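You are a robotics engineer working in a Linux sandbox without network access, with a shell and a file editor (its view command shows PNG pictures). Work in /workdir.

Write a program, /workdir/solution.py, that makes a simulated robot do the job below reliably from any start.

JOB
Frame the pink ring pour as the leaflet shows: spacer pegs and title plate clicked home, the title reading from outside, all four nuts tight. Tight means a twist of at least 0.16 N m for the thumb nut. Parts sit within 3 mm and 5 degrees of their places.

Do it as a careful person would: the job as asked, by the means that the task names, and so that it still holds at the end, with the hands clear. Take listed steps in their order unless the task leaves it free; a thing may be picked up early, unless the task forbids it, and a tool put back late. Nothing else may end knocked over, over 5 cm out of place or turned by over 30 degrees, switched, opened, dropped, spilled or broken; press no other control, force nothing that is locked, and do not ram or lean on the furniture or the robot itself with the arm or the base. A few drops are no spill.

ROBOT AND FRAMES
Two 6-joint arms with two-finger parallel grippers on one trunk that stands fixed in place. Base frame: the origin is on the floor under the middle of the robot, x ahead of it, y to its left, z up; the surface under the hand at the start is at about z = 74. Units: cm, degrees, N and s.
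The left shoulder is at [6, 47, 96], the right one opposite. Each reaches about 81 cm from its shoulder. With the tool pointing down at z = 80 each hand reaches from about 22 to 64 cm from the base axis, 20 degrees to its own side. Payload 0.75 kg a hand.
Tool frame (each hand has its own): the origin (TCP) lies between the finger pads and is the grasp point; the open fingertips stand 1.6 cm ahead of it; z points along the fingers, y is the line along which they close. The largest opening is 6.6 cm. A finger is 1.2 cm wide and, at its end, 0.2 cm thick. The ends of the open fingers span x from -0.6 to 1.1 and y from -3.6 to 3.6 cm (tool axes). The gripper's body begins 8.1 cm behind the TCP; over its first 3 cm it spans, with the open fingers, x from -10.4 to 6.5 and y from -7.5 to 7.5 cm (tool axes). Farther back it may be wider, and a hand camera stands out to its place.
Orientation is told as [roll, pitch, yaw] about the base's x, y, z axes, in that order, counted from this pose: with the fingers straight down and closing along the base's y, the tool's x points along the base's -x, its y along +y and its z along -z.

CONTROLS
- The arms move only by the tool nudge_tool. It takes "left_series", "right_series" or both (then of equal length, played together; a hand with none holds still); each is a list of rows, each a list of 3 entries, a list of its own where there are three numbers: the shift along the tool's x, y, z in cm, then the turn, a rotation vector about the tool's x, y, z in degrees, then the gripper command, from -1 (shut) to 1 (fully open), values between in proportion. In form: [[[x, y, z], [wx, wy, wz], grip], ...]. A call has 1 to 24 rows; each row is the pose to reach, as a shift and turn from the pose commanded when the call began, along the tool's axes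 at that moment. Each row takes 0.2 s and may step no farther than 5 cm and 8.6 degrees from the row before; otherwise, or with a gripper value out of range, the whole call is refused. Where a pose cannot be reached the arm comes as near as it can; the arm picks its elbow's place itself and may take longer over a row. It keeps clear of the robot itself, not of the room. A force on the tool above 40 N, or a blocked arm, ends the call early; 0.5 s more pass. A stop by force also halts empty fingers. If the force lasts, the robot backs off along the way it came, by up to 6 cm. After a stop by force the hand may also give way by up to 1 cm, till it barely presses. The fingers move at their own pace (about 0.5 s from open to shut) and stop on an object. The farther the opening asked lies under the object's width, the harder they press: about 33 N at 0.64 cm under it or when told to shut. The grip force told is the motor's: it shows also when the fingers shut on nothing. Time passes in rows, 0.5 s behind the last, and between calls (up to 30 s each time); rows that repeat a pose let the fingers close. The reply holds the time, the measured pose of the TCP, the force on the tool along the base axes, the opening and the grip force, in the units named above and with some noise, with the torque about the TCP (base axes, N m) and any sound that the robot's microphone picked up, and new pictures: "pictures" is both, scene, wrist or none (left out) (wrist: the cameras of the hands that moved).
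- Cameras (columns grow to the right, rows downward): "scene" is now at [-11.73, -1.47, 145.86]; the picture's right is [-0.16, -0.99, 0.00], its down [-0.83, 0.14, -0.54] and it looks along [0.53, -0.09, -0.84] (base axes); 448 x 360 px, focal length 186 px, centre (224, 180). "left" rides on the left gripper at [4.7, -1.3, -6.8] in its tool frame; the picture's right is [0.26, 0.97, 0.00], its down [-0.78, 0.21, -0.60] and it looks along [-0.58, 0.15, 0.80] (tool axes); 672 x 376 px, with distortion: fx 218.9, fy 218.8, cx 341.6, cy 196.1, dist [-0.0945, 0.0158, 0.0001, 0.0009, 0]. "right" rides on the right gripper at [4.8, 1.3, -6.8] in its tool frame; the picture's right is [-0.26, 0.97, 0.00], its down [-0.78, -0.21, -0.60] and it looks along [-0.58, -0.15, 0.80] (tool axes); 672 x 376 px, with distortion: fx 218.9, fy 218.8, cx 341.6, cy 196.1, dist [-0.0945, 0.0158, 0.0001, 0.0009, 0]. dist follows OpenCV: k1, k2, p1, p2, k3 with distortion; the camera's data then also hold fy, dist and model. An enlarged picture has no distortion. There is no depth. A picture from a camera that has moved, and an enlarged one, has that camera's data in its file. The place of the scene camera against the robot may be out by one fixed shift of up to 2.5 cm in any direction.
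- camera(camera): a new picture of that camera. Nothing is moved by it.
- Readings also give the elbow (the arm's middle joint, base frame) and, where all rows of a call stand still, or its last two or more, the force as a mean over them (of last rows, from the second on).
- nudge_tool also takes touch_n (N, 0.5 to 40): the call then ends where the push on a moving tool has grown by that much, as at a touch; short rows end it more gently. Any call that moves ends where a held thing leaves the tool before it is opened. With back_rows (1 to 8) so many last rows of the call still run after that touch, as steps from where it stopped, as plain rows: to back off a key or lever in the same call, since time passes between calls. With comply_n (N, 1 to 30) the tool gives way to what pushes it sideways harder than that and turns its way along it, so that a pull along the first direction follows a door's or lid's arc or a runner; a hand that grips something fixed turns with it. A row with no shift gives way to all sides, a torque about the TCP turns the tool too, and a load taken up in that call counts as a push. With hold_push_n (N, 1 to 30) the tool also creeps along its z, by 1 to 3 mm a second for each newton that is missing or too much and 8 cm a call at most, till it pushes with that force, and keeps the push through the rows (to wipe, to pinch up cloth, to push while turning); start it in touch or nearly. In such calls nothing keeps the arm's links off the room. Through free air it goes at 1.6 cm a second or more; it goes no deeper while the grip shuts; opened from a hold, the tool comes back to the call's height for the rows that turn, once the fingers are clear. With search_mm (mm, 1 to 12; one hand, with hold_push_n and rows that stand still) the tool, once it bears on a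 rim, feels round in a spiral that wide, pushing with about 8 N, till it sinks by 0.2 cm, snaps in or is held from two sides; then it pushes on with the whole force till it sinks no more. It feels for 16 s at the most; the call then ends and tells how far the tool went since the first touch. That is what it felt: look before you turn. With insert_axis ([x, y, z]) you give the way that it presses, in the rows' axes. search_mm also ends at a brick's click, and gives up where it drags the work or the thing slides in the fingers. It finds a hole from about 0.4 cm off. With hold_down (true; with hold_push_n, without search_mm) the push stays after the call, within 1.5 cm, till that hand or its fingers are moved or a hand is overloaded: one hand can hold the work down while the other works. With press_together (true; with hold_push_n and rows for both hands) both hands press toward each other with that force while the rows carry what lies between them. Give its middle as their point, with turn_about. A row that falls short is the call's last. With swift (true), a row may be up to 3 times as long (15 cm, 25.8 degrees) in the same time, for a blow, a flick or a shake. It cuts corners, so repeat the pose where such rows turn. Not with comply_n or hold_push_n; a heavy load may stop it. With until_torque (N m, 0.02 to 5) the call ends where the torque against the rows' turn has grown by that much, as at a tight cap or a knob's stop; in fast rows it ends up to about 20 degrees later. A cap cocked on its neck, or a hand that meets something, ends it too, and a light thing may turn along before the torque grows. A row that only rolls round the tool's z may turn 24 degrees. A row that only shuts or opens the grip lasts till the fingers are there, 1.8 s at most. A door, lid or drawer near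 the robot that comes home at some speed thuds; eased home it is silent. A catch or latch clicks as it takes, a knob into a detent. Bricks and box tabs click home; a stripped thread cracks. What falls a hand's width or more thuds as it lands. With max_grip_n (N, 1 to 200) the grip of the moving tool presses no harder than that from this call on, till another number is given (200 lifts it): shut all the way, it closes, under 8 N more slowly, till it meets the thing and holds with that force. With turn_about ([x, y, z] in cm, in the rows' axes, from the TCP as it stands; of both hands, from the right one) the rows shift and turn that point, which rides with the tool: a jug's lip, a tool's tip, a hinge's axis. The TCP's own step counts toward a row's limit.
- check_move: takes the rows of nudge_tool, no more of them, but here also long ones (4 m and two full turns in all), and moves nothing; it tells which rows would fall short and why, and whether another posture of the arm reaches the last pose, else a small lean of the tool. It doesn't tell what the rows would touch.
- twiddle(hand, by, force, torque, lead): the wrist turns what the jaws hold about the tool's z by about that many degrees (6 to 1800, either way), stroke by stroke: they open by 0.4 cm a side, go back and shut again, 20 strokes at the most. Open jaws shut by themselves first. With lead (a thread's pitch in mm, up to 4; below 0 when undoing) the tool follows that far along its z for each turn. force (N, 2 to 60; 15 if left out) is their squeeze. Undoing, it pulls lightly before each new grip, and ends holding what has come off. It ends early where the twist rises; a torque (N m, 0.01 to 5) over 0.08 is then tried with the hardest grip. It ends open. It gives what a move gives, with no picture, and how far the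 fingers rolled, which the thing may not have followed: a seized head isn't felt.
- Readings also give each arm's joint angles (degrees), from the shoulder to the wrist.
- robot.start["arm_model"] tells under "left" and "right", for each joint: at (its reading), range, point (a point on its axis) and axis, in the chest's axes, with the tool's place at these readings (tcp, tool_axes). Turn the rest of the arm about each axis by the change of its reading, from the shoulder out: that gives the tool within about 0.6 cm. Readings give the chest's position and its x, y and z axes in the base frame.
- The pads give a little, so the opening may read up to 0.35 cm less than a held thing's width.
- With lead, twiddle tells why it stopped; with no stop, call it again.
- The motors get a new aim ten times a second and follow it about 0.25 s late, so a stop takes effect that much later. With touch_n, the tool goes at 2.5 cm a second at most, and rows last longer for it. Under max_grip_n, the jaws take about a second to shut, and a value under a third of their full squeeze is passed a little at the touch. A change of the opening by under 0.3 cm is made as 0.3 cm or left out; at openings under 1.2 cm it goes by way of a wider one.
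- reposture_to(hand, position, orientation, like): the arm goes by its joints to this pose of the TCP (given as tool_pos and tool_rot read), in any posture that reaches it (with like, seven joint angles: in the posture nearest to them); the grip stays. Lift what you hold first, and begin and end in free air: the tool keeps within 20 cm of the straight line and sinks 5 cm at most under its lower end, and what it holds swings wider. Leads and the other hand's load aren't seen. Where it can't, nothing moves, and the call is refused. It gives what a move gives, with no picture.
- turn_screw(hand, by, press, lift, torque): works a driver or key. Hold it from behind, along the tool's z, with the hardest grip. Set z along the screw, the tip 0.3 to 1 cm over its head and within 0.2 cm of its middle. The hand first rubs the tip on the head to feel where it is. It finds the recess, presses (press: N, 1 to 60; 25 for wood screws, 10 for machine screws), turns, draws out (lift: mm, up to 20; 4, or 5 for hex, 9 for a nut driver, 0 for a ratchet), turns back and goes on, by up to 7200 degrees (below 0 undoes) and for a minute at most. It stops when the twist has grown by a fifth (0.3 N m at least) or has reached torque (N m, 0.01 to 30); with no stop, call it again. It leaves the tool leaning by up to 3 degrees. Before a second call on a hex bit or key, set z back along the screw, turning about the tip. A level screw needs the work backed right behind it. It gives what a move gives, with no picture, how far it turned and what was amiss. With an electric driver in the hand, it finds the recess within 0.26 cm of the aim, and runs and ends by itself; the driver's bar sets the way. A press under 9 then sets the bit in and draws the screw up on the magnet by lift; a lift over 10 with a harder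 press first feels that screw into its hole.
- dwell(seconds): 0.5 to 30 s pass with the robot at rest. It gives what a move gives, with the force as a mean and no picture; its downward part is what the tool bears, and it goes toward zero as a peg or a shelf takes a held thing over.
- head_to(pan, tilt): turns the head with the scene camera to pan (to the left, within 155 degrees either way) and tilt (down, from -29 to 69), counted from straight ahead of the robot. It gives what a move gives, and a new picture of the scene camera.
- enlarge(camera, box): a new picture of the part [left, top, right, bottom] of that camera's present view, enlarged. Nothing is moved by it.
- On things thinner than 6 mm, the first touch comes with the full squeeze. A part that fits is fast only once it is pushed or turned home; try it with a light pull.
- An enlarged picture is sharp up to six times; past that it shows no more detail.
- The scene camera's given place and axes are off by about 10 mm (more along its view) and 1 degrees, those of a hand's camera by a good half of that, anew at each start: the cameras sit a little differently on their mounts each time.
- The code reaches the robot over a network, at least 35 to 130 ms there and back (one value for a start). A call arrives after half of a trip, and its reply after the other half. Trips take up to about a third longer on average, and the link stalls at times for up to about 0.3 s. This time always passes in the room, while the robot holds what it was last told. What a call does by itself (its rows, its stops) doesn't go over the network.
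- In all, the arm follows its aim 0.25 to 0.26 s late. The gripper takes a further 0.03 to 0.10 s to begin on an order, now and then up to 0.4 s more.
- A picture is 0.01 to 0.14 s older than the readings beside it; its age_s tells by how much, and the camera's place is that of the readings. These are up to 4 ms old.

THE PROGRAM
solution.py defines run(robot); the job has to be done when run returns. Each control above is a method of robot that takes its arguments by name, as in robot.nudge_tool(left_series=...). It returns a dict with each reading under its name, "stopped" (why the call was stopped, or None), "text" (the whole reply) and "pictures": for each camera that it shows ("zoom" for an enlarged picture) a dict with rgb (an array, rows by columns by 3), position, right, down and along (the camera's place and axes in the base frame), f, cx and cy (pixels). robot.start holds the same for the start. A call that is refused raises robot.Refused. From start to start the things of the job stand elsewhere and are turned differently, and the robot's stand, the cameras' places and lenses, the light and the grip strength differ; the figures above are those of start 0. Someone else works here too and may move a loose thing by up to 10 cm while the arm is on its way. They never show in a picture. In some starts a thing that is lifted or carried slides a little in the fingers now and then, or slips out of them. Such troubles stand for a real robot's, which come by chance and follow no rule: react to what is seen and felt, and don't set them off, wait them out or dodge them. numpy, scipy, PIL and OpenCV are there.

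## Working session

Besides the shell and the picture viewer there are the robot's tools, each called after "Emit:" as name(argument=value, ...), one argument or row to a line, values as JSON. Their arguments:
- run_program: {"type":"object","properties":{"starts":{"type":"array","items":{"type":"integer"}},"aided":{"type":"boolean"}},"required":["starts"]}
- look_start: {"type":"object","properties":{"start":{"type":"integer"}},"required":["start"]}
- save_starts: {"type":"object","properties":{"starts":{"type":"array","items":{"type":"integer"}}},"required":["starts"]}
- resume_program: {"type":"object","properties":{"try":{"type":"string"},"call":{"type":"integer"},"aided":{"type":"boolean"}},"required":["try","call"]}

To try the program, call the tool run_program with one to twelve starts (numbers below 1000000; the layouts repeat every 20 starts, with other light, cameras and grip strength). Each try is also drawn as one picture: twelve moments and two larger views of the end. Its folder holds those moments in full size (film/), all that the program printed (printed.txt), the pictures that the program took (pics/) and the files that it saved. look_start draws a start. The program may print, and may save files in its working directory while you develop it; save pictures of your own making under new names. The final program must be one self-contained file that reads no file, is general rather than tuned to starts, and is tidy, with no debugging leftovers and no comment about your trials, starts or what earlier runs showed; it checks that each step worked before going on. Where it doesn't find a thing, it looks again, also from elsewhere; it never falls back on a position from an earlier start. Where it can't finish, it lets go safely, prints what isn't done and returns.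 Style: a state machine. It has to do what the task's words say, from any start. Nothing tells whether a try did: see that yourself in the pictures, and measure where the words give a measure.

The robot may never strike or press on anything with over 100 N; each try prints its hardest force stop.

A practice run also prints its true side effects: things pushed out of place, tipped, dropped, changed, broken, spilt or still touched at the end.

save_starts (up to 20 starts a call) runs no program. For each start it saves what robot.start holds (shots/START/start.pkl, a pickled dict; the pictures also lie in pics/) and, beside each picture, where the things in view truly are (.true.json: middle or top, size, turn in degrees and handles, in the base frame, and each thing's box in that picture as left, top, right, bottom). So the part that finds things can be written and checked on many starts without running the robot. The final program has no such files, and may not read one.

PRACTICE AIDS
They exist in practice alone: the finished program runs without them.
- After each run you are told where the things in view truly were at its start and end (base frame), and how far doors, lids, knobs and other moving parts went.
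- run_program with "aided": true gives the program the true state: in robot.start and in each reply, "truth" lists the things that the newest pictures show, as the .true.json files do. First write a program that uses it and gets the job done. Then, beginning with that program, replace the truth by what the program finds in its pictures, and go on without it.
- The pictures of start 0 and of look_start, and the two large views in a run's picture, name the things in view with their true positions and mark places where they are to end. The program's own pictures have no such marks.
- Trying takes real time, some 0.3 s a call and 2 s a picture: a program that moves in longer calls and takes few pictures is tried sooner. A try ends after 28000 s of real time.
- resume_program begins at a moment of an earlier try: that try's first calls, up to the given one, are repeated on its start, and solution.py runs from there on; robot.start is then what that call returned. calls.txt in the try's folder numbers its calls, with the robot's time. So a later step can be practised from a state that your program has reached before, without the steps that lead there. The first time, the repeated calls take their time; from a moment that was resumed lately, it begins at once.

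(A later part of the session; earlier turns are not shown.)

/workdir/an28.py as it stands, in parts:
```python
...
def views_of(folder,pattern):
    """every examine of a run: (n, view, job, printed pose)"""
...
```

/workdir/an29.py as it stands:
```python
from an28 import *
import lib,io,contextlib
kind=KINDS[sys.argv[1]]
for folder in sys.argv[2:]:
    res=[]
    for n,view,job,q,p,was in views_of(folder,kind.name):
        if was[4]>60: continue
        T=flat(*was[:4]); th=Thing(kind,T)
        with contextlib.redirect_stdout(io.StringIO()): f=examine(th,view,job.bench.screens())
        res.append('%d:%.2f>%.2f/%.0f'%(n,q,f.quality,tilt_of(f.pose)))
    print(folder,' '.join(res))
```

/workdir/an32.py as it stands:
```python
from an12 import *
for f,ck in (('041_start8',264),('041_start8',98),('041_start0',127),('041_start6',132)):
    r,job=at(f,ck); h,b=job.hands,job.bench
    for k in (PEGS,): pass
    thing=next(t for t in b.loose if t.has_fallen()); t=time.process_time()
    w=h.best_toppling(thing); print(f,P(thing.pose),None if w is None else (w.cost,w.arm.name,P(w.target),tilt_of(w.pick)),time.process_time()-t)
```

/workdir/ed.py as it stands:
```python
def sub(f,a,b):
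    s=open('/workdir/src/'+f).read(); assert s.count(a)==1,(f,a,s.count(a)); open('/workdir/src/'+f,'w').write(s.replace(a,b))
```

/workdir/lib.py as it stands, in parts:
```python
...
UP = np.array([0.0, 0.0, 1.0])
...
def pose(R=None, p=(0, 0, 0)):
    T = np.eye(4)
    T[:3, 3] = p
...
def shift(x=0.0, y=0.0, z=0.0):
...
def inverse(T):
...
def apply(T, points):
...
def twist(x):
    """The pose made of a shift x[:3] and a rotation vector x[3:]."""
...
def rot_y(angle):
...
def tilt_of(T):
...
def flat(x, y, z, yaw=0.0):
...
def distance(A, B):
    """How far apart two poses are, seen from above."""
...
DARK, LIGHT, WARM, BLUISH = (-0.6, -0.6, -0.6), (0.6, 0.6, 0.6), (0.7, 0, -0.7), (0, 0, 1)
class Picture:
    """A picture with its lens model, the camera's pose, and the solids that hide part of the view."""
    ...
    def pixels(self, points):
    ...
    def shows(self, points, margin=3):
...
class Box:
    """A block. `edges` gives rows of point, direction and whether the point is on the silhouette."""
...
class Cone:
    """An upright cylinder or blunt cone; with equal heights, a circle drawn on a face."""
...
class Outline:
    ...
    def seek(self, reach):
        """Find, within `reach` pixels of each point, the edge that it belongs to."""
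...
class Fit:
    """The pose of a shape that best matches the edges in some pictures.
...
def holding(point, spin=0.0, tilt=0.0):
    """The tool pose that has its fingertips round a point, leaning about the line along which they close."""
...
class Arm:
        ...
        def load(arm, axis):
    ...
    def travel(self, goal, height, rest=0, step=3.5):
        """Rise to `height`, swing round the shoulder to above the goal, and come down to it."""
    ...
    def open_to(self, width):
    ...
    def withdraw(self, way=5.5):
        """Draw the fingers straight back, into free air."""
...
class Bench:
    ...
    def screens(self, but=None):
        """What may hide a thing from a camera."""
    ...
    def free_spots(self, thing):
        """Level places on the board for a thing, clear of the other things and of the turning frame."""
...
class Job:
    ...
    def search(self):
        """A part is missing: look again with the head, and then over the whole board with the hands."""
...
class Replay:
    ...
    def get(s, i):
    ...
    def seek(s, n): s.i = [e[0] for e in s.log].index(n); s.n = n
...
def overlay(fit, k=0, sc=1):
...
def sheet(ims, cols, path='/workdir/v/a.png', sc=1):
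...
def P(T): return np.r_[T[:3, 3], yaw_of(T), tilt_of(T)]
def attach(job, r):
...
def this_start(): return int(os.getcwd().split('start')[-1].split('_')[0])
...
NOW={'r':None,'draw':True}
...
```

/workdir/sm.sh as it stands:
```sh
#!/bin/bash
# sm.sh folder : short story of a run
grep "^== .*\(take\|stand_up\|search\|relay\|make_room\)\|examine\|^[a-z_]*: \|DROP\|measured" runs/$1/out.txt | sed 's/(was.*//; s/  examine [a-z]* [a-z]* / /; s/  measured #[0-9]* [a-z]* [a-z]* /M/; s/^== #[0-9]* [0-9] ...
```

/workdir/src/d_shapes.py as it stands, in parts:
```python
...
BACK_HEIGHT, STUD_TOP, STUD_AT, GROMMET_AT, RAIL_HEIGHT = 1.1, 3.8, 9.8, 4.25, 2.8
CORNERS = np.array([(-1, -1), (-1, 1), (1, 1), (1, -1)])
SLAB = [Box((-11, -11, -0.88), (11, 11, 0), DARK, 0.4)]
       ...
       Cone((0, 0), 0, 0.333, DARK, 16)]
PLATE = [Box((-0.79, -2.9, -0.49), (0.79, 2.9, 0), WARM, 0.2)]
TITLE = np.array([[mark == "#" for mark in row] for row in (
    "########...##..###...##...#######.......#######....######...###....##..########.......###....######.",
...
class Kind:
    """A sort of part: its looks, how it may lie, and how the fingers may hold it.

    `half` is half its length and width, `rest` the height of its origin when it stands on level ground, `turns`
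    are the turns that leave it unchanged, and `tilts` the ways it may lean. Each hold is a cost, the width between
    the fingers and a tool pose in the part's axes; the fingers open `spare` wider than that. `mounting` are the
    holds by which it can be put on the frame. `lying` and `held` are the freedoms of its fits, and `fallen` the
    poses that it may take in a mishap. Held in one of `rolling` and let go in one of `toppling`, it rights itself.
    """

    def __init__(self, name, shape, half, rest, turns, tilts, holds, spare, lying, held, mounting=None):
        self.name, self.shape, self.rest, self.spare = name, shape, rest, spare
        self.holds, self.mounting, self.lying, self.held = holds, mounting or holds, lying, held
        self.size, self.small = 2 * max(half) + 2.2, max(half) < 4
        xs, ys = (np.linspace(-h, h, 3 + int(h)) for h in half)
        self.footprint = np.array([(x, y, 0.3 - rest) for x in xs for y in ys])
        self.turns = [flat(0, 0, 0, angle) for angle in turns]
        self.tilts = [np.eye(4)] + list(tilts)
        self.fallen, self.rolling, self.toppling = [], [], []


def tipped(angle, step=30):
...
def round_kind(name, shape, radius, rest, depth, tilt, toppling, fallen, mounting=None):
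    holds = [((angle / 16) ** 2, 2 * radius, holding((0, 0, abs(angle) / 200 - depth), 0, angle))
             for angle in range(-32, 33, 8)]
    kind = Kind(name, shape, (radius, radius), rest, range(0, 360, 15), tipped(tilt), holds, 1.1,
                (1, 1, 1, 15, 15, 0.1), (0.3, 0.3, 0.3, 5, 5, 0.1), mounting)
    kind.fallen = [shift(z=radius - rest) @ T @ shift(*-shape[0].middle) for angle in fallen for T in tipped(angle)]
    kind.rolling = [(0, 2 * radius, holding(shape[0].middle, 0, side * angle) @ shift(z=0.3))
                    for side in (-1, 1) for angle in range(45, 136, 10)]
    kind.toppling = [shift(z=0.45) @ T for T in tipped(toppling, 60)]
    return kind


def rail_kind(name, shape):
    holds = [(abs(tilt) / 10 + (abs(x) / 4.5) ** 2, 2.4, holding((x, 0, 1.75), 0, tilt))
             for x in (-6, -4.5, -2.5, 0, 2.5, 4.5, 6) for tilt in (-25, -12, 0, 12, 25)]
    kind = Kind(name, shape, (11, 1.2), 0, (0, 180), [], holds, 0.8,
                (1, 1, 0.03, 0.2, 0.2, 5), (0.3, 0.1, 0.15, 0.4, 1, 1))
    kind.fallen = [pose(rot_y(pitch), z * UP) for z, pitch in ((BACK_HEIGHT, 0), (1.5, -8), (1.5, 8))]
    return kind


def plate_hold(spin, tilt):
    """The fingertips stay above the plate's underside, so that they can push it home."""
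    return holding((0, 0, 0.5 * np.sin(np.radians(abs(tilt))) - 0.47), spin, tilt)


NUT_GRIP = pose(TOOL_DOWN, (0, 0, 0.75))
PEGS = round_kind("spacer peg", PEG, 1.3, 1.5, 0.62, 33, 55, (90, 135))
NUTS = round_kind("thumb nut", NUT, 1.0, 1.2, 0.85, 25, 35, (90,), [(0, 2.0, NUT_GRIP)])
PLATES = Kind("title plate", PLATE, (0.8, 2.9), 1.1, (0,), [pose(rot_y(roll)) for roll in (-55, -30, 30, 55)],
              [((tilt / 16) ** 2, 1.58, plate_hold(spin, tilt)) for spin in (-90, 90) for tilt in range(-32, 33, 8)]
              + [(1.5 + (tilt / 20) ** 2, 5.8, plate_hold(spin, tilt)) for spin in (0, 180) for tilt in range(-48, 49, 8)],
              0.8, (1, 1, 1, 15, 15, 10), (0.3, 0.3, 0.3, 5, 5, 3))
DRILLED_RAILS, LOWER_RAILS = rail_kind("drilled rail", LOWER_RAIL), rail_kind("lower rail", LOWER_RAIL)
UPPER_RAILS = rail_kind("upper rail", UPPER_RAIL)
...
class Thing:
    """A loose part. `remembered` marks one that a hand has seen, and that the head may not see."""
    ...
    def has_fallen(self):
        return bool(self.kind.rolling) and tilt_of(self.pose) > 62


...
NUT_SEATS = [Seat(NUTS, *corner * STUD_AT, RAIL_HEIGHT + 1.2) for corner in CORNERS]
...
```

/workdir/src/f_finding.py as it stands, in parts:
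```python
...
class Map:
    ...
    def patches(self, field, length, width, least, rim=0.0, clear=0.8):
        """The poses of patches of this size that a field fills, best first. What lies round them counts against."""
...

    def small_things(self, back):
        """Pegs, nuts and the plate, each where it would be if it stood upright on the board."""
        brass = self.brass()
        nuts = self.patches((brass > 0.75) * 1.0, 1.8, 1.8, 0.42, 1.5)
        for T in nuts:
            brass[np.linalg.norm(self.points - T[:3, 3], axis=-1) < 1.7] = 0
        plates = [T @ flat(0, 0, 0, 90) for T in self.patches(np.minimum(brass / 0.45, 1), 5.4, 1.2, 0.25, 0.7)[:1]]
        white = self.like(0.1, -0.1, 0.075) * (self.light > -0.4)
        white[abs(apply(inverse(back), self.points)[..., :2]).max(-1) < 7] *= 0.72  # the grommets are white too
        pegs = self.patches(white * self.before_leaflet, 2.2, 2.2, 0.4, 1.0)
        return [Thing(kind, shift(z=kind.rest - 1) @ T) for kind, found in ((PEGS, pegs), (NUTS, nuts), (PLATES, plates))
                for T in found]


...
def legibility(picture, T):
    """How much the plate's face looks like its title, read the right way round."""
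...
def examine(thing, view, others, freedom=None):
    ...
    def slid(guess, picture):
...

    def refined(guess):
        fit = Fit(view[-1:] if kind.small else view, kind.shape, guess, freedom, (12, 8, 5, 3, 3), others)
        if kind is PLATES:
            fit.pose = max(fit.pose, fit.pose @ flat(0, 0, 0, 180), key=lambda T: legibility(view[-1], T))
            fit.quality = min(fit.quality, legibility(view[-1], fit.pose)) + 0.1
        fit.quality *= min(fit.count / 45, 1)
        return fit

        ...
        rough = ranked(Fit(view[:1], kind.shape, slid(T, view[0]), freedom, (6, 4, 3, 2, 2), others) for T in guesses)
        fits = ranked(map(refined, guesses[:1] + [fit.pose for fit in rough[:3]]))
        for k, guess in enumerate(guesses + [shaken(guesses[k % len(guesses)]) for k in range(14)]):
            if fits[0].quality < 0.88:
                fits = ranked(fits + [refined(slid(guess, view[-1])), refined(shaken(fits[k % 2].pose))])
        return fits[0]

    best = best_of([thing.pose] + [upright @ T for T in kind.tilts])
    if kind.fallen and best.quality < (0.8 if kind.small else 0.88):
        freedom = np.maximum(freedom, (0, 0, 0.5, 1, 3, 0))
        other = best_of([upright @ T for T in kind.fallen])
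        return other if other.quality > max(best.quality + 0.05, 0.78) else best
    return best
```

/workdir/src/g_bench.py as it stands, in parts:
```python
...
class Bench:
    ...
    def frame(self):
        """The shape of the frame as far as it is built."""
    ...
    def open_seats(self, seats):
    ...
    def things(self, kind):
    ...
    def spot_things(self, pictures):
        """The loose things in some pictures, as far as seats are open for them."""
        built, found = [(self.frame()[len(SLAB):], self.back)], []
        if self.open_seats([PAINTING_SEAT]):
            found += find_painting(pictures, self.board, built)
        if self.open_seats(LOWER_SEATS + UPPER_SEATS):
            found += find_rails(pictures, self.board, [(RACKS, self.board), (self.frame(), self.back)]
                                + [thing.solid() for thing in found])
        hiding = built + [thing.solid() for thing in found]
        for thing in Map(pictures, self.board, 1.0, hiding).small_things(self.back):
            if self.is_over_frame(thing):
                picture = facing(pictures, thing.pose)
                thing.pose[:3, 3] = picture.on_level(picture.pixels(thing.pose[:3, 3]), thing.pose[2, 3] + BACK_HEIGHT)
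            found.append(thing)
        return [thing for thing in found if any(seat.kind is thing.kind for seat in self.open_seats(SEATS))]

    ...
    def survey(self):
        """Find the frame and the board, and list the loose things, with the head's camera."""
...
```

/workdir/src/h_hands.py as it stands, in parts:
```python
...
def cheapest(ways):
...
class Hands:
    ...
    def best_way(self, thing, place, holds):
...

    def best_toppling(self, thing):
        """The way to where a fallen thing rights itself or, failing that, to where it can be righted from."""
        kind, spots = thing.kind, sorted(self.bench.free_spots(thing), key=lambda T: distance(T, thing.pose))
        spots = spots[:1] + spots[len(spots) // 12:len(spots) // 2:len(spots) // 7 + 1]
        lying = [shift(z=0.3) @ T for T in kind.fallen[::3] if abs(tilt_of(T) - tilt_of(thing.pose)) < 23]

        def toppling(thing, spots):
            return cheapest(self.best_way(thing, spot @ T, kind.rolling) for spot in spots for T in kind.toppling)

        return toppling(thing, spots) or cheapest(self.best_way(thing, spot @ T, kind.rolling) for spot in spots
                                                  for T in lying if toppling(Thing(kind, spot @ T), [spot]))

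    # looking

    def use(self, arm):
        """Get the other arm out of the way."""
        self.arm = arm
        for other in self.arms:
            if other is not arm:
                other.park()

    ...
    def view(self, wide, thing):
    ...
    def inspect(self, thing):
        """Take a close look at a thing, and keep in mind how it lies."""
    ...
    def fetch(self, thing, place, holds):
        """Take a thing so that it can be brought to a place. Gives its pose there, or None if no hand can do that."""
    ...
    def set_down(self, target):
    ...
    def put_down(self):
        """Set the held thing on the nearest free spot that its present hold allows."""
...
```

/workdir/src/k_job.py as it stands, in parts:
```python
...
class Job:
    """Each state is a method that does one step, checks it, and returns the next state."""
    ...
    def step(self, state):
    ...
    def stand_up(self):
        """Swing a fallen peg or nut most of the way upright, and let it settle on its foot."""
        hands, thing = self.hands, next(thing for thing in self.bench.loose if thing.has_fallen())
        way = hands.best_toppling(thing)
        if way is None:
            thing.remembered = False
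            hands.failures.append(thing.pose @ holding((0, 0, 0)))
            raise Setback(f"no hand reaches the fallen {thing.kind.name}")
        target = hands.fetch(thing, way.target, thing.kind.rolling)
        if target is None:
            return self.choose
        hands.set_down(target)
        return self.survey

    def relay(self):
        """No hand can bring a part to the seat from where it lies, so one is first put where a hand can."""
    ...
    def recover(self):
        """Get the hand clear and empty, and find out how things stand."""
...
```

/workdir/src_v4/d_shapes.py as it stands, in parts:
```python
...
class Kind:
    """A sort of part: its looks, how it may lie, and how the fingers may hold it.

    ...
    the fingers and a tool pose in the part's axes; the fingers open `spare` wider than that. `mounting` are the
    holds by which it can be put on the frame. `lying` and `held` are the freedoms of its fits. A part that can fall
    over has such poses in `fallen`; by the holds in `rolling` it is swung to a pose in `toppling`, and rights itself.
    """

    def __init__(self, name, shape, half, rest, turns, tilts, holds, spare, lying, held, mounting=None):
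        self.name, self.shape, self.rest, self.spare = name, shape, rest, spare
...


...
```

Emit:
resume_program(
  try="036_start33",
  call=931,
)

```text
start 33: the program ran to its end; ended at 1767 s after 156 calls; force stops 0; side effects: none; picture: runs/046_start33/film.png
truly, at the start (base frame, cm): frame back middle [46.8, -11.0, 77.0], turned -90.0 degrees; pink ring pour middle [49.8, 12.5, 77.9], turned -90.0 degrees; drilled rail middle [43.8, -37.0, 76.0], turned -180.0 degrees; plain rail middle [48.7, -27.0, 76.0], turned -180.0 degrees; plain rail middle [48.7, -32.6, 76.0], turned -180.0 degrees; plain rail middle [48.7, -43.8, 76.0], turned -180.0 degrees; spacer peg middle [44.8, 24.4, 75.9], turned 30.0 degrees; spacer peg middle [32.7, 28.2, 75.3], turned -152.0 degrees; spacer peg middle [30.6, 11.8, 75.9], turned -145.0 degrees; spacer peg middle [29.9, 17.1, 75.9], turned -178.0 degrees; thumb nut middle [30.9, -24.0, 75.2], turned 10.0 degrees; thumb nut middle [34.7, -47.7, 75.2], turned 175.0 degrees; thumb nut middle [29.3, -14.5, 75.2], turned -48.0 degrees; thumb nut middle [29.3, -39.8, 75.2], turned 180.0 degrees; title plate middle [31.0, 0.5, 75.1], turned 71.0 degrees; framing work board middle [45.0, -11.0, 75.5], turned -90.0 degrees
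truly, at the end (base frame, cm): frame back middle [48.5, -8.4, 77.0], turned -23.0 degrees; pink ring pour middle [48.5, -8.4, 77.4], turned -23.0 degrees; drilled rail middle [44.6, -17.4, 77.1], turned -23.0 degrees; plain rail middle [52.3, 0.7, 77.1], turned -23.0 degrees; plain rail middle [39.4, -4.5, 77.1], turned 67.0 degrees; plain rail middle [57.5, -12.2, 77.1], turned 66.0 degrees; thumb nut middle [61.4, -3.2, 79.1], turned -77.0 degrees; thumb nut middle [35.6, -13.5, 79.1], turned 51.0 degrees; title plate middle [32.2, -5.5, 75.1], turned 143.0 degrees
DROP title plate [ 36.57  -7.86  84.43 118.98   3.75]
END steps 98 setbacks 2 t 1767 filled 13
```

```bash
cd /workdir; ./sm.sh 046_start33 4000
```

```text
take| #934 q 0.88 [ 30.66 0.51 75.62 161.22 6.16] |DROP title plate [ 36.57 -7.86 84.43 118.98 3.75]|insert: dropped|search| #976 q 0.27 [49.06 1.8 79.84 59.23 21.72] |search| #1010 q 0.23 [ 50.99 0.83 80.26 -119.51 21.92] |search| #1042 q 0.32 [ 62.65 -2.11 80.9 155.35 13.36] |search| #1063 q 0.27 [ 60.1 -4.32 79.96 151.63 23.47] |search|
```

```bash
cd /workdir && ls runs/046_start33/pics | head -40 | tr '\n' ' '; ls runs/046_start33/film; python3 - <<'E'
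from an12 import *
r=Replay('runs/046_start33'); n,t,job=pickle.load(open(sorted(glob.glob('runs/046_start33/ck_*search.pkl'))[0],'rb'))
ims=[]
p=np.array([32.2,-5.5,75.1])
for i,(n,name,k,e) in enumerate(r.log):
    for c in e.get('pictures',{}):
        if i==0: continue
        d=r.get(i)['pictures'].get(c)
        if d is None: continue
        pic=Picture(d)
        if c=='zoom' and k.get('camera')=='scene': pic.camera=job.overview.correction@pic.told
        if pic.shows(p,20):
            u,v=pic.pixels(p).astype(int); im=cv2.copyMakeBorder(pic.rgb[...,::-1].copy(),80,80,80,80,0)[v:v+160,u:u+160]; ims.append(cv2.resize(im,None,fx=2,fy=2))
print(len(ims)); sheet(ims[:15],5)
E
```

```text
1010_zoom.json 1010_zoom.png 1011_zoom.json 1011_zoom.png 1012_zoom.json 1012_zoom.png 1013_zoom.json 1013_zoom.png 1014_zoom.json 1014_zoom.png 1015_zoom.json 1015_zoom.png 1016_zoom.json 1016_zoom.png 1017_zoom.json 1017_zoom.png 1019_right.json 1019_right.png 1021_right.json 1021_right.png 1023_right.json 1023_right.png 1025_right.json 1025_right.png 1028_right.json 1028_right.png 1030_right.json 1030_right.png 1033_left.json 1033_left.png 1035_left.json 1035_left.png 1037_left.json 1037_left.png 1039_left.json 1039_left.png 1040_zoom.json 1040_zoom.png 1043_right.json 1043_right.png 00_860s.png
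01_906s.png
02_1010s.png
03_1068s.png
04_1125s.png
05_1190s.png
06_1319s.png
07_1389s.png
08_1471s.png
09_1550s.png
10_1723s.png
11_1767s.png
23
```

View /workdir/v/a.png

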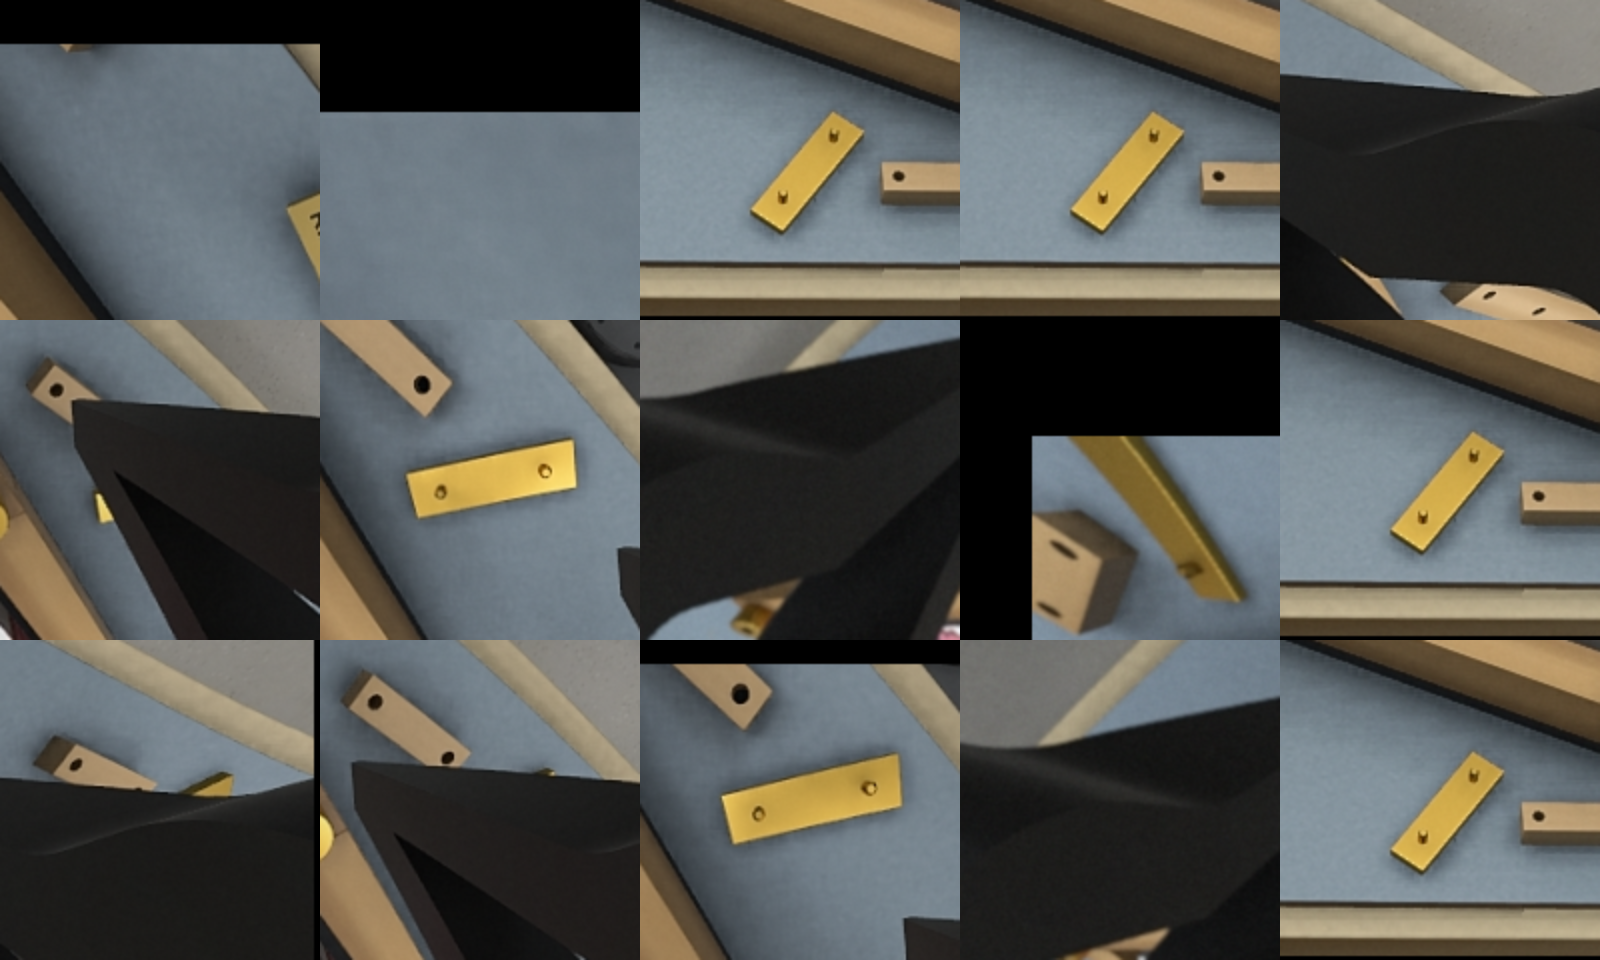

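```bash
cd /workdir && python3 - <<'E'
from ed import sub
sub('d_shapes.py','''PLATE = [Box((-0.79, -2.9, -0.49), (0.79, 2.9, 0), WARM, 0.2)]
''','''PLATE = [Box((-0.79, -2.9, -0.49), (0.79, 2.9, 0), WARM, 0.2)] + [
    Cone((0, side * 1.8), (-1.05, -0.49), 0.19, None, 6) for side in (-1, 1)]
''')
sub('d_shapes.py','''    holds by which it can be put on the frame. `lying` and `held` are the freedoms of its fits, and `fallen` the
    poses that it may take in a mishap. Held in one of `rolling` and let go in one of `toppling`, it rights itself.
''','''    holds by which it can be put on the frame. `lying` and `held` are the freedoms of its fits.

    Where a fit is poorer than `doubtful`, the poses in `fallen` are tried too. A fallen part is taken by a hold in
    `rolling` and let go in a pose of `toppling`, from which it rights itself, or at first in one of `halfway`.
''')
sub('d_shapes.py','''        self.fallen, self.rolling, self.toppling = [], [], []
''','''        self.doubtful, self.fallen, self.rolling, self.toppling, self.halfway = 0, [], [], [], []
''')
sub('d_shapes.py','''    kind.fallen = [shift(z=radius - rest) @ T @ shift(*-shape[0].middle) for angle in fallen for T in tipped(angle)]
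''','''    kind.doubtful = 0.8
    kind.fallen = [shift(z=radius - rest) @ T @ shift(*-shape[0].middle) for angle in fallen for T in tipped(angle)]
    kind.halfway = [shift(z=0.3) @ T for T in kind.fallen[-12::3]]
''')
sub('d_shapes.py','''    kind.fallen = [pose(rot_y(pitch), z * UP)''','''    kind.doubtful = 0.88
    kind.fallen = [pose(rot_y(pitch), z * UP)''')
s=open('src/d_shapes.py').read()
a=s.index('def plate_hold'); b=s.index('NUT_GRIP =')
s=s[:a]+'''def plate_kind():
    def hold(spin, tilt):
        """The fingertips stay above the plate's underside, so that they can push it home."""
        return holding((0, 0, 0.5 * np.sin(np.radians(abs(tilt))) - 0.47), spin, tilt)

    def rolled(angle, z=0.0):
        return [pose(rot_y(side * angle), z * UP) for side in (-1, 1)]

    holds = [((tilt / 16) ** 2, 1.58, hold(spin, tilt)) for spin in (-90, 90) for tilt in range(-32, 33, 8)]
    holds += [(1.5 + (tilt / 20) ** 2, 5.8, hold(spin, tilt)) for spin in (0, 180) for tilt in range(-48, 49, 8)]
    kind = Kind("title plate", PLATE, (0.8, 2.9), 1.1, (0,), rolled(30) + rolled(55), holds, 0.8,
                (1, 1, 1, 15, 15, 10), (0.3, 0.3, 0.3, 5, 5, 3))
    kind.doubtful, kind.fallen = 0.55, rolled(180, -1.1)[:1] + rolled(90, -0.3)
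    kind.rolling = [(0, 5.8, holding((0, 0, -0.5), spin, side * angle))
                    for spin in (0, 180) for side in (-1, 1) for angle in range(55, 146, 10)]
    kind.toppling, kind.halfway = rolled(43), rolled(96, -0.15)
    return kind


'''+s[b:]
a=s.index('PLATES = Kind('); b=s.index('DRILLED_RAILS, LOWER')
s=s[:a]+'PLATES = plate_kind()\n'+s[b:]
open('src/d_shapes.py','w').write(s)
sub('f_finding.py','''    if kind.fallen and best.quality < (0.8 if kind.small else 0.88):''','''    if best.quality < kind.doubtful:''')
sub('f_finding.py','''        if kind is PLATES:
''','''        if kind is PLATES and tilt_of(fit.pose) < ON_ITS_SIDE:
''')
sub('d_shapes.py','tilt_of(self.pose) > 62','tilt_of(self.pose) > ON_ITS_SIDE')
sub('d_shapes.py','''CORNERS = np''','''ON_ITS_SIDE = 64  # the tilt beyond which a part has fallen over
CORNERS = np''')
sub('f_finding.py','''    def small_things(self, back):
        """Pegs, nuts and the plate, each where it would be if it stood upright on the board."""
        brass = self.brass()
        nuts = self.patches((brass > 0.75) * 1.0, 1.8, 1.8, 0.42, 1.5)
''','''    def small_things(self, back, with_nuts=True):
        """Pegs, nuts and the plate, each where it would be if it stood upright on the board."""
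        brass = self.brass()
        nuts = self.patches((brass > 0.75) * 1.0, 1.8, 1.8, 0.42, 1.5) if with_nuts else []
''')
sub('g_bench.py','hiding).small_things(self.back):','hiding).small_things(self.back, self.open_seats(NUT_SEATS)):')
sub('h_hands.py','''        spots = spots[:1] + spots[len(spots) // 12:len(spots) // 2:len(spots) // 7 + 1]
        lying = [shift(z=0.3) @ T for T in kind.fallen[::3] if abs(tilt_of(T) - tilt_of(thing.pose)) < 23]
''','''        spots = spots[:len(spots) // 2 + 1:len(spots) * len(kind.toppling) // 64 + 1]
''')
sub('h_hands.py','''        return toppling(thing, spots) or cheapest(self.best_way(thing, spot @ T, kind.rolling) for spot in spots
                                                  for T in lying if toppling(Thing(kind, spot @ T), [spot]))
''','''        return toppling(thing, spots) or cheapest(self.best_way(thing, spot @ T, kind.rolling) for spot in spots
                                                  for T in kind.halfway if toppling(Thing(kind, spot @ T), [spot]))
''')
sub('k_job.py','''        hands.set_down(target)
        return self.survey
''','''        hands.set_down(target)
        thing.remembered = thing.has_fallen()
        return self.survey
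''')
E
./mk.sh; cat > an33.py <<'E'
from an12 import *
r=Replay('runs/046_start33'); n,t,job=pickle.load(open(sorted(glob.glob('runs/046_start33/ck_*recover.pkl'))[0],'rb'))
attach(job,r); r.seek(n); NOW['r']=r
s=job.recover(); s=job.survey()
h,b=job.hands,job.bench
th=b.things(PLATES)[0]
for T in (th.pose@PLATES.fallen[0],th.pose@PLATES.fallen[1]):
    t=time.process_time(); x=Thing(PLATES,T); b.loose=[x]
    w=h.best_toppling(x); print(P(T),None if w is None else (w.cost,w.arm.name,P(w.target),tilt_of(w.pick)),time.process_time()-t)
E
python3 an33.py; python3 an29.py "title plate" 036_start23 036_start27 036_start28 036_start31 036_start32 036_start33 036_start36 036_start39 036_start42 036_start45 036_start55 036_start58
```

```text
  watch #947 True [48.05 -8.51 75.88 66.75  0.  ] 0.1s
  survey 0.7s title plate [31.1 -5.4 55.3]
[  31.15   -5.4    74.78 -124.72  180.  ] None 4.727711762
[31.15 -5.4  75.58 55.28 90.  ] (np.float64(0.24213492352721663), 'right', array([ 30.02, -31.  ,  75.88,  -0.28,  43.  ]), np.float64(175.0)) 1.680271834
036_start23 910:0.90>0.90/39 914:0.89>0.89/40 949:0.88>0.88/2 964:0.85>0.85/0
036_start27 1071:0.88>0.88/2 1075:0.86>0.86/3 1175:0.87>0.87/8 1179:0.90>0.90/8 1206:0.88>0.88/1
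036_start28 954:0.87>0.87/1 985:0.88>0.88/1 1006:0.88>0.88/71
036_start31 965:0.94>0.94/4 996:0.94>0.94/14 1017:0.81>0.86/66 1021:0.85>0.90/0
036_start32 908:0.90>0.89/2 946:0.87>0.89/0 963:0.82>0.82/1
036_start33 934:0.88>0.88/6 967:0.90>0.90/0 982:0.91>0.91/2
036_start36 945:0.90>0.90/4 980:0.80>0.80/1 999:0.90>0.90/2
036_start39 1019:0.87>0.87/2 1048:0.87>0.87/1 1063:0.83>0.83/1
036_start42 991:0.92>0.92/40 994:0.91>0.92/34 1027:0.86>0.86/3 1046:0.91>0.91/2
036_start45 1122:0.89>0.89/0 1125:0.89>0.88/1 1161:0.90>0.90/1
036_start55 268:0.89>0.89/13 1036:0.88>0.88/1 1062:0.85>0.85/1
036_start58 1055:0.86>0.86/40 1059:0.90>0.91/37 1093:0.84>0.88/69 1108:0.84>0.87/76
```

```bash
cd /workdir && python3 - <<'E'
from ed import sub
sub('d_shapes.py','''    `rolling` and let go in a pose of `toppling`, from which it rights itself, or at first in one of `halfway`.
''','''    `rolling`. `righting` lists sets of poses to let it go in: in the first it settles upright, the others lead there.
''')
sub('d_shapes.py','self.doubtful, self.fallen, self.rolling, self.toppling, self.halfway = 0, [], [], [], []','self.doubtful, self.fallen, self.rolling, self.righting = 0, [], [], []')
sub('d_shapes.py','''    kind.halfway = [shift(z=0.3) @ T for T in kind.fallen[-12::3]]
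''','')
sub('d_shapes.py','''    kind.toppling = [shift(z=0.45) @ T for T in tipped(toppling, 60)]
''','''    kind.righting = [[shift(z=0.45) @ T for T in tipped(toppling, 60)], [shift(z=0.3) @ T for T in kind.fallen[-12::3]]]
''')
sub('d_shapes.py','''for angle in range(55, 146, 10)]
    kind.toppling, kind.halfway = rolled(43), rolled(96, -0.15)
''','''for angle in range(55, 176, 10)]
    kind.righting = [rolled(43), rolled(96, -0.15), rolled(180, -0.95)[:1]]
''')
s=open('src/h_hands.py').read()
a=s.index('    def best_toppling'); b=s.index('    # looking')
s=s[:a]+'''    def best_righting(self, thing):
        """The way to where a fallen thing rights itself or, failing that, to where it can be righted from."""
        kind, spots = thing.kind, sorted(self.bench.free_spots(thing), key=lambda T: distance(T, thing.pose))
        spots = spots[:len(spots) // 2 + 1:len(spots) * len(kind.righting[0]) // 64 + 1]

        def way(thing, spots, stage):
            return cheapest(self.best_way(thing, spot @ T, kind.rolling) for spot in spots for T in kind.righting[stage]
                            if stage == 0 or way(Thing(kind, spot @ T), [spot], stage - 1))

        return next(filter(None, (way(thing, spots, stage) for stage in range(len(kind.righting)))), None)

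'''+s[b:]
open('src/h_hands.py','w').write(s)
sub('k_job.py','best_toppling','best_righting')
sub('k_job.py','"""Swing a fallen peg or nut most of the way upright, and let it settle on its foot."""','"""Swing a part that has fallen over toward upright, and let it settle."""')
s=open('src/f_finding.py').read()
a=s.index('    def refined(guess):')
s=s[:a]+'''    def refined(guess, face_up):
        fit = Fit(view[-1:] if kind.small else view, kind.shape, guess, freedom, (12, 8, 5, 3, 3), others)
        if kind is PLATES and face_up:
            fit.pose = max(fit.pose, fit.pose @ flat(0, 0, 0, 180), key=lambda T: legibility(view[-1], T))
            fit.quality = min(fit.quality, legibility(view[-1], fit.pose)) + 0.1
        fit.quality *= min(fit.count / 45, 1)
        return fit

    def shaken(guess):
        return guess @ twist(rng.normal(size=6) * np.minimum(freedom, [0.3] * 3 + [15] * 3) * 0.7)

    def ranked(fits):
        return sorted(fits, key=lambda fit: -fit.quality)

    def best_of(guesses, face_up):
        rough = ranked(Fit(view[:1], kind.shape, slid(T, view[0]), freedom, (6, 4, 3, 2, 2), others) for T in guesses)
        fits = ranked(refined(T, face_up) for T in guesses[:1] + [fit.pose for fit in rough[:3]])
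        for k, guess in enumerate(guesses + [shaken(guesses[k % len(guesses)]) for k in range(14)]):
            if fits[0].quality < 0.88:
                fits = ranked(fits + [refined(T, face_up) for T in (slid(guess, view[-1]), shaken(fits[k % 2].pose))])
        return fits[0]

    best = best_of([thing.pose] + [upright @ T for T in kind.tilts], True)
    if best.quality < kind.doubtful:
        freedom = np.maximum(freedom, (0, 0, 0.5, 1, 3, 0))
        other = best_of([thing.pose] if thing.has_fallen() else [upright @ T for T in kind.fallen], False)
        return other if other.quality > max(best.quality + 0.05, 0.78) else best
    return best


'''
open('src/f_finding.py','w').write(s)
E
sed -i 's/best_toppling/best_righting/' an33.py an32.py; ./mk.sh; sed -i 's/    w=h.best_righting(x)/    x.kind=PLATES; w=h.best_righting(x)/' an33.py; python3 an33.py & python3 an29.py "title plate" 036_start23 036_start27 036_start28 036_start31 036_start32 036_start33 036_start36 036_start39 036_start42 036_start45 036_start55 036_start58; wait
cat > x8.py <<'E'
def main(r):
    job=Job(r); NOW['r']=r
    job.step(job.prepare); job.step(job.survey)
    h,b=job.hands,job.bench
    rng=np.random.default_rng(this_start())
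    PL=lambda: b.things(PLATES)
    for k in range(7):
        if r.t>900: break
        try:
            if not PL(): job.survey()
            if not PL(): print('NO PLATE'); break
            th=PL()[0]
            if th.has_fallen():
                print('STAND',P(th.pose),file=sys.__stdout__); job.stand_up(); job.survey(); continue
            h.fetch(th,None,th.kind.holds)
            if h.thing is None:
                h.inspect(th); print('seen',P(th.pose),file=sys.__stdout__); continue
            print('TOOK',P(th.pose),file=sys.__stdout__)
            if k>2: h.put_down(); break
            a=h.arm; spot=b.board@shift(-14,np.clip(apply(inverse(b.board),a.goal[:3,3])[1],-8,8)+rng.uniform(4,6))
            T=a.goal.copy(); T[:2,3]=spot[:2,3]; T[2,3]=84; T=T@twist([0,0,0,*rng.uniform(-15,15,2),0])
            a.travel(T,84); a.open_to(a.width+1); h.thing=None; a.withdraw(); job.survey()
        except Setback as s:
            print('setback',s,file=sys.__stdout__); job.recover(); job.survey()
E
./mk.sh x8.py
```

```text
  watch #947 True [48.05 -8.51 75.88 66.75  0.  ] 0.1s
  survey 0.7s title plate [31.1 -5.4 55.3]
[  31.15   -5.4    74.78 -124.72  180.  ] (np.float64(15.898712940096587), 'left', array([ 47.08,  21.42,  75.73, 179.72,  96.  ]), np.float64(155.0)) 6.835166463
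[31.15 -5.4  75.58 55.28 90.  ] (np.float64(0.24213492352721663), 'right', array([ 30.02, -31.  ,  75.88,  -0.28,  43.  ]), np.float64(175.0)) 1.856363087
036_start23 910:0.90>0.90/39 914:0.89>0.89/40 949:0.88>0.88/2 964:0.85>0.85/0
036_start27 1071:0.88>0.88/2 1075:0.86>0.86/3 1175:0.87>0.87/8 1179:0.90>0.90/8 1206:0.88>0.88/1
036_start28 954:0.87>0.87/1 985:0.88>0.88/1 1006:0.88>0.85/4
036_start31 965:0.94>0.94/4 996:0.94>0.94/14 1017:0.81>0.81/45 1021:0.85>0.90/0
036_start32 908:0.90>0.89/2 946:0.87>0.89/0 963:0.82>0.82/1
036_start33 934:0.88>0.88/6 967:0.90>0.90/0 982:0.91>0.91/2
036_start36 945:0.90>0.90/4 980:0.80>0.80/1 999:0.90>0.90/2
036_start39 1019:0.87>0.87/2 1048:0.87>0.87/1 1063:0.83>0.83/1
036_start42 991:0.92>0.92/40 994:0.91>0.92/34 1027:0.86>0.86/3 1046:0.91>0.91/2
036_start45 1122:0.89>0.89/0 1125:0.89>0.88/1 1161:0.90>0.90/1
036_start55 268:0.89>0.89/13 1036:0.88>0.88/1 1062:0.85>0.85/1
036_start58 1055:0.86>0.86/40 1059:0.90>0.91/37 1093:0.84>0.84/1 1108:0.84>0.86/1
```

```bash
cd /workdir && cat > an34.py <<'E'
from an28 import *
ims=[]
for folder,nn in (('036_start31',1017),('036_start31',996),('036_start36',980),('036_start32',963),('036_start39',1063)):
  for n,view,job,q,p,was in views_of(folder,'title plate'):
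    if n==nn:
        T=flat(*was[:4]); f=Fit(view[1:],PLATE,T,PLATES.lying,(12,8,5,3,3),job.bench.screens())
        print(n,q,p,was,f.quality,legibility(view[1],f.pose),P(f.pose)); ims.append(overlay(f))
sheet(ims,3,sc=.8)
E
python3 an34.py
```

```text
1017 0.81 [ 43.49  10.74  78.96 -79.42  45.34] [ 43.4   10.82  79.11 -77.22   0.13] 1.0 0.69615614 [ 43.46  10.83  79.05 -77.22   0.71]
996 0.94 [ 43.42  10.91  79.02 -76.96  13.41] [ 43.45  10.84  79.07 -77.06   0.1 ] 0.963855421686747 0.7039539 [ 43.41  10.89  79.14 -77.13   1.24]
980 0.8 [ 40.46 -11.84  79.27  44.1    0.6 ] [ 40.5  -11.85  79.18  44.69   0.1 ] 1.0 0.69573426 [ 40.46 -11.84  79.27  44.09   0.61]
963 0.82 [ 36.89  -4.9   79.01 -33.31   0.64] [ 36.87  -4.88  79.02 -33.21   0.28] 0.9746835443037974 0.7159113 [ 36.89  -4.9   79.01 -33.31   0.57]
1063 0.83 [ 43.08  11.32  79.11 -77.93   1.36] [ 42.96  11.3   79.2  -77.9    0.13] 0.9875 0.72596675 [ 43.08  11.32  79.11 -77.93   1.38]
```

View /workdir/v/a.png

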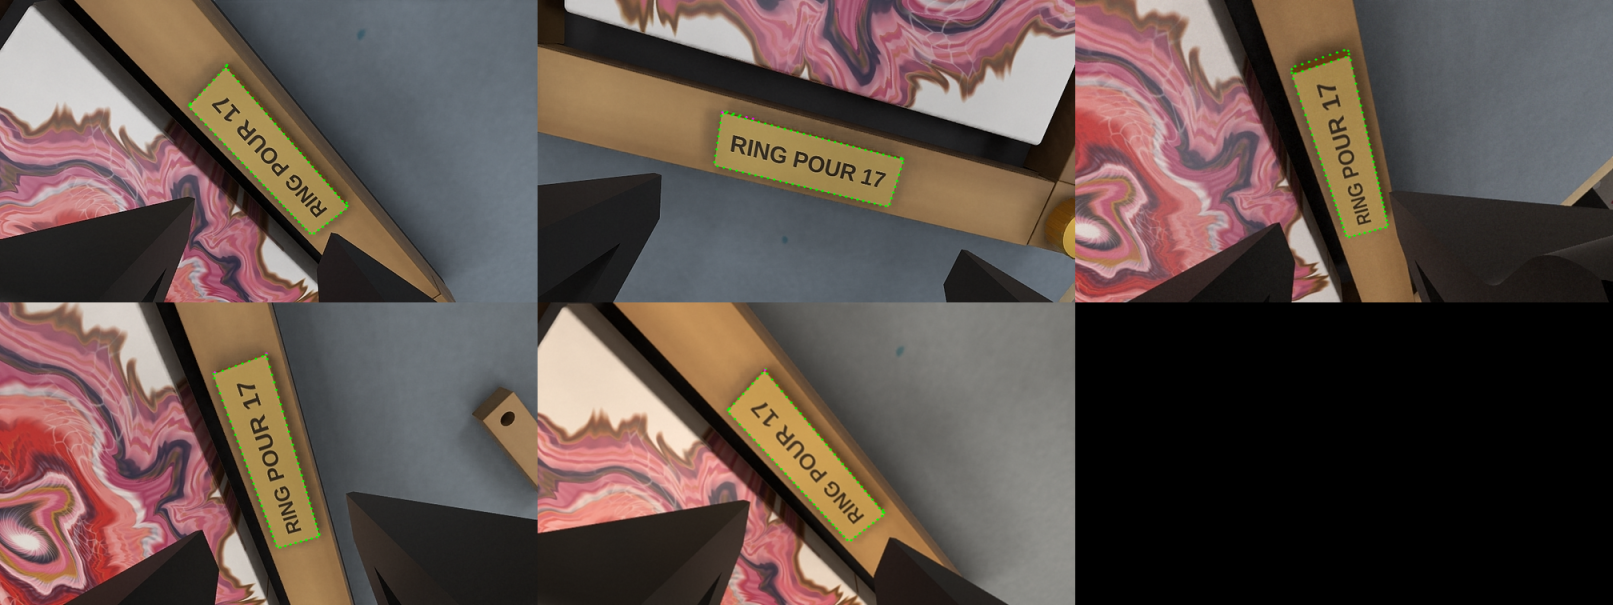

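```bash
cd /workdir; ls; wc -l src/*.py; cat mk.sh; cat x1.py
```

```text
__pycache__
an1.py
an10.py
an11.py
an12.py
an13.py
an14.py
an15.py
an16.py
an17.py
an18.py
an19.py
an2.py
an20.py
an21.py
an22.py
an23.py
an24.py
an25.py
an26.py
an27.py
an28.py
an29.py
an3.py
an30.py
an31.py
an32.py
an33.py
an34.py
an4.py
an5.py
an6.py
an7.py
an8.py
an9.py
base0.py
bx.py
cal.pkl
col.py
ed.py
kin0.py
lib.py
lib0.py
lib35.py
lib36.py
mid39.pkl
mk.sh
mont.py
pics
pp.py
runs
sb.sh
seg.sh
sh.py
shots
sm.sh
solution.py
src
src_v1
src_v2
src_v3
src_v4
st1.py
st2.py
st3.py
start0
sysid.pkl
t1.py
t10.py
t11.py
t2.py
t20.py
t21.py
t3.py
t30.py
t31.py
t4.py
t5.py
t6.py
t7.py
t8.py
t9.py
tab.py
tab2.py
twin.py
v
vis0.py
x1.py
x2.py
x3.py
x4.py
x5.py
x6.py
x7.py
x8.py
   121 src/a_geometry.py
   301 src/b_vision.py
   335 src/c_arm.py
   160 src/d_shapes.py
   190 src/dev.py
   111 src/e_survey.py
   164 src/f_finding.py
   170 src/g_bench.py
   298 src/h_hands.py
   122 src/i_turning.py
   291 src/j_fitting.py
   272 src/k_job.py
  2535 total
#!/bin/bash
# mk.sh [experiment.py] : build solution.py (dev) and lib.py
cd /workdir
cat src/[a-z]_*.py src/dev.py > lib.py
if [ -n "$1" ]; then (echo "import sys; sys.path.insert(0,'/workdir')"; echo "from lib import *"; cat $1; echo "def run(robot): harness(robot, main)") > solution.py; fi
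python3 -c "import lib"
def main(r): go(r, stop=lambda job, name: job.setbacks > 12 or r.t > 2900)
```

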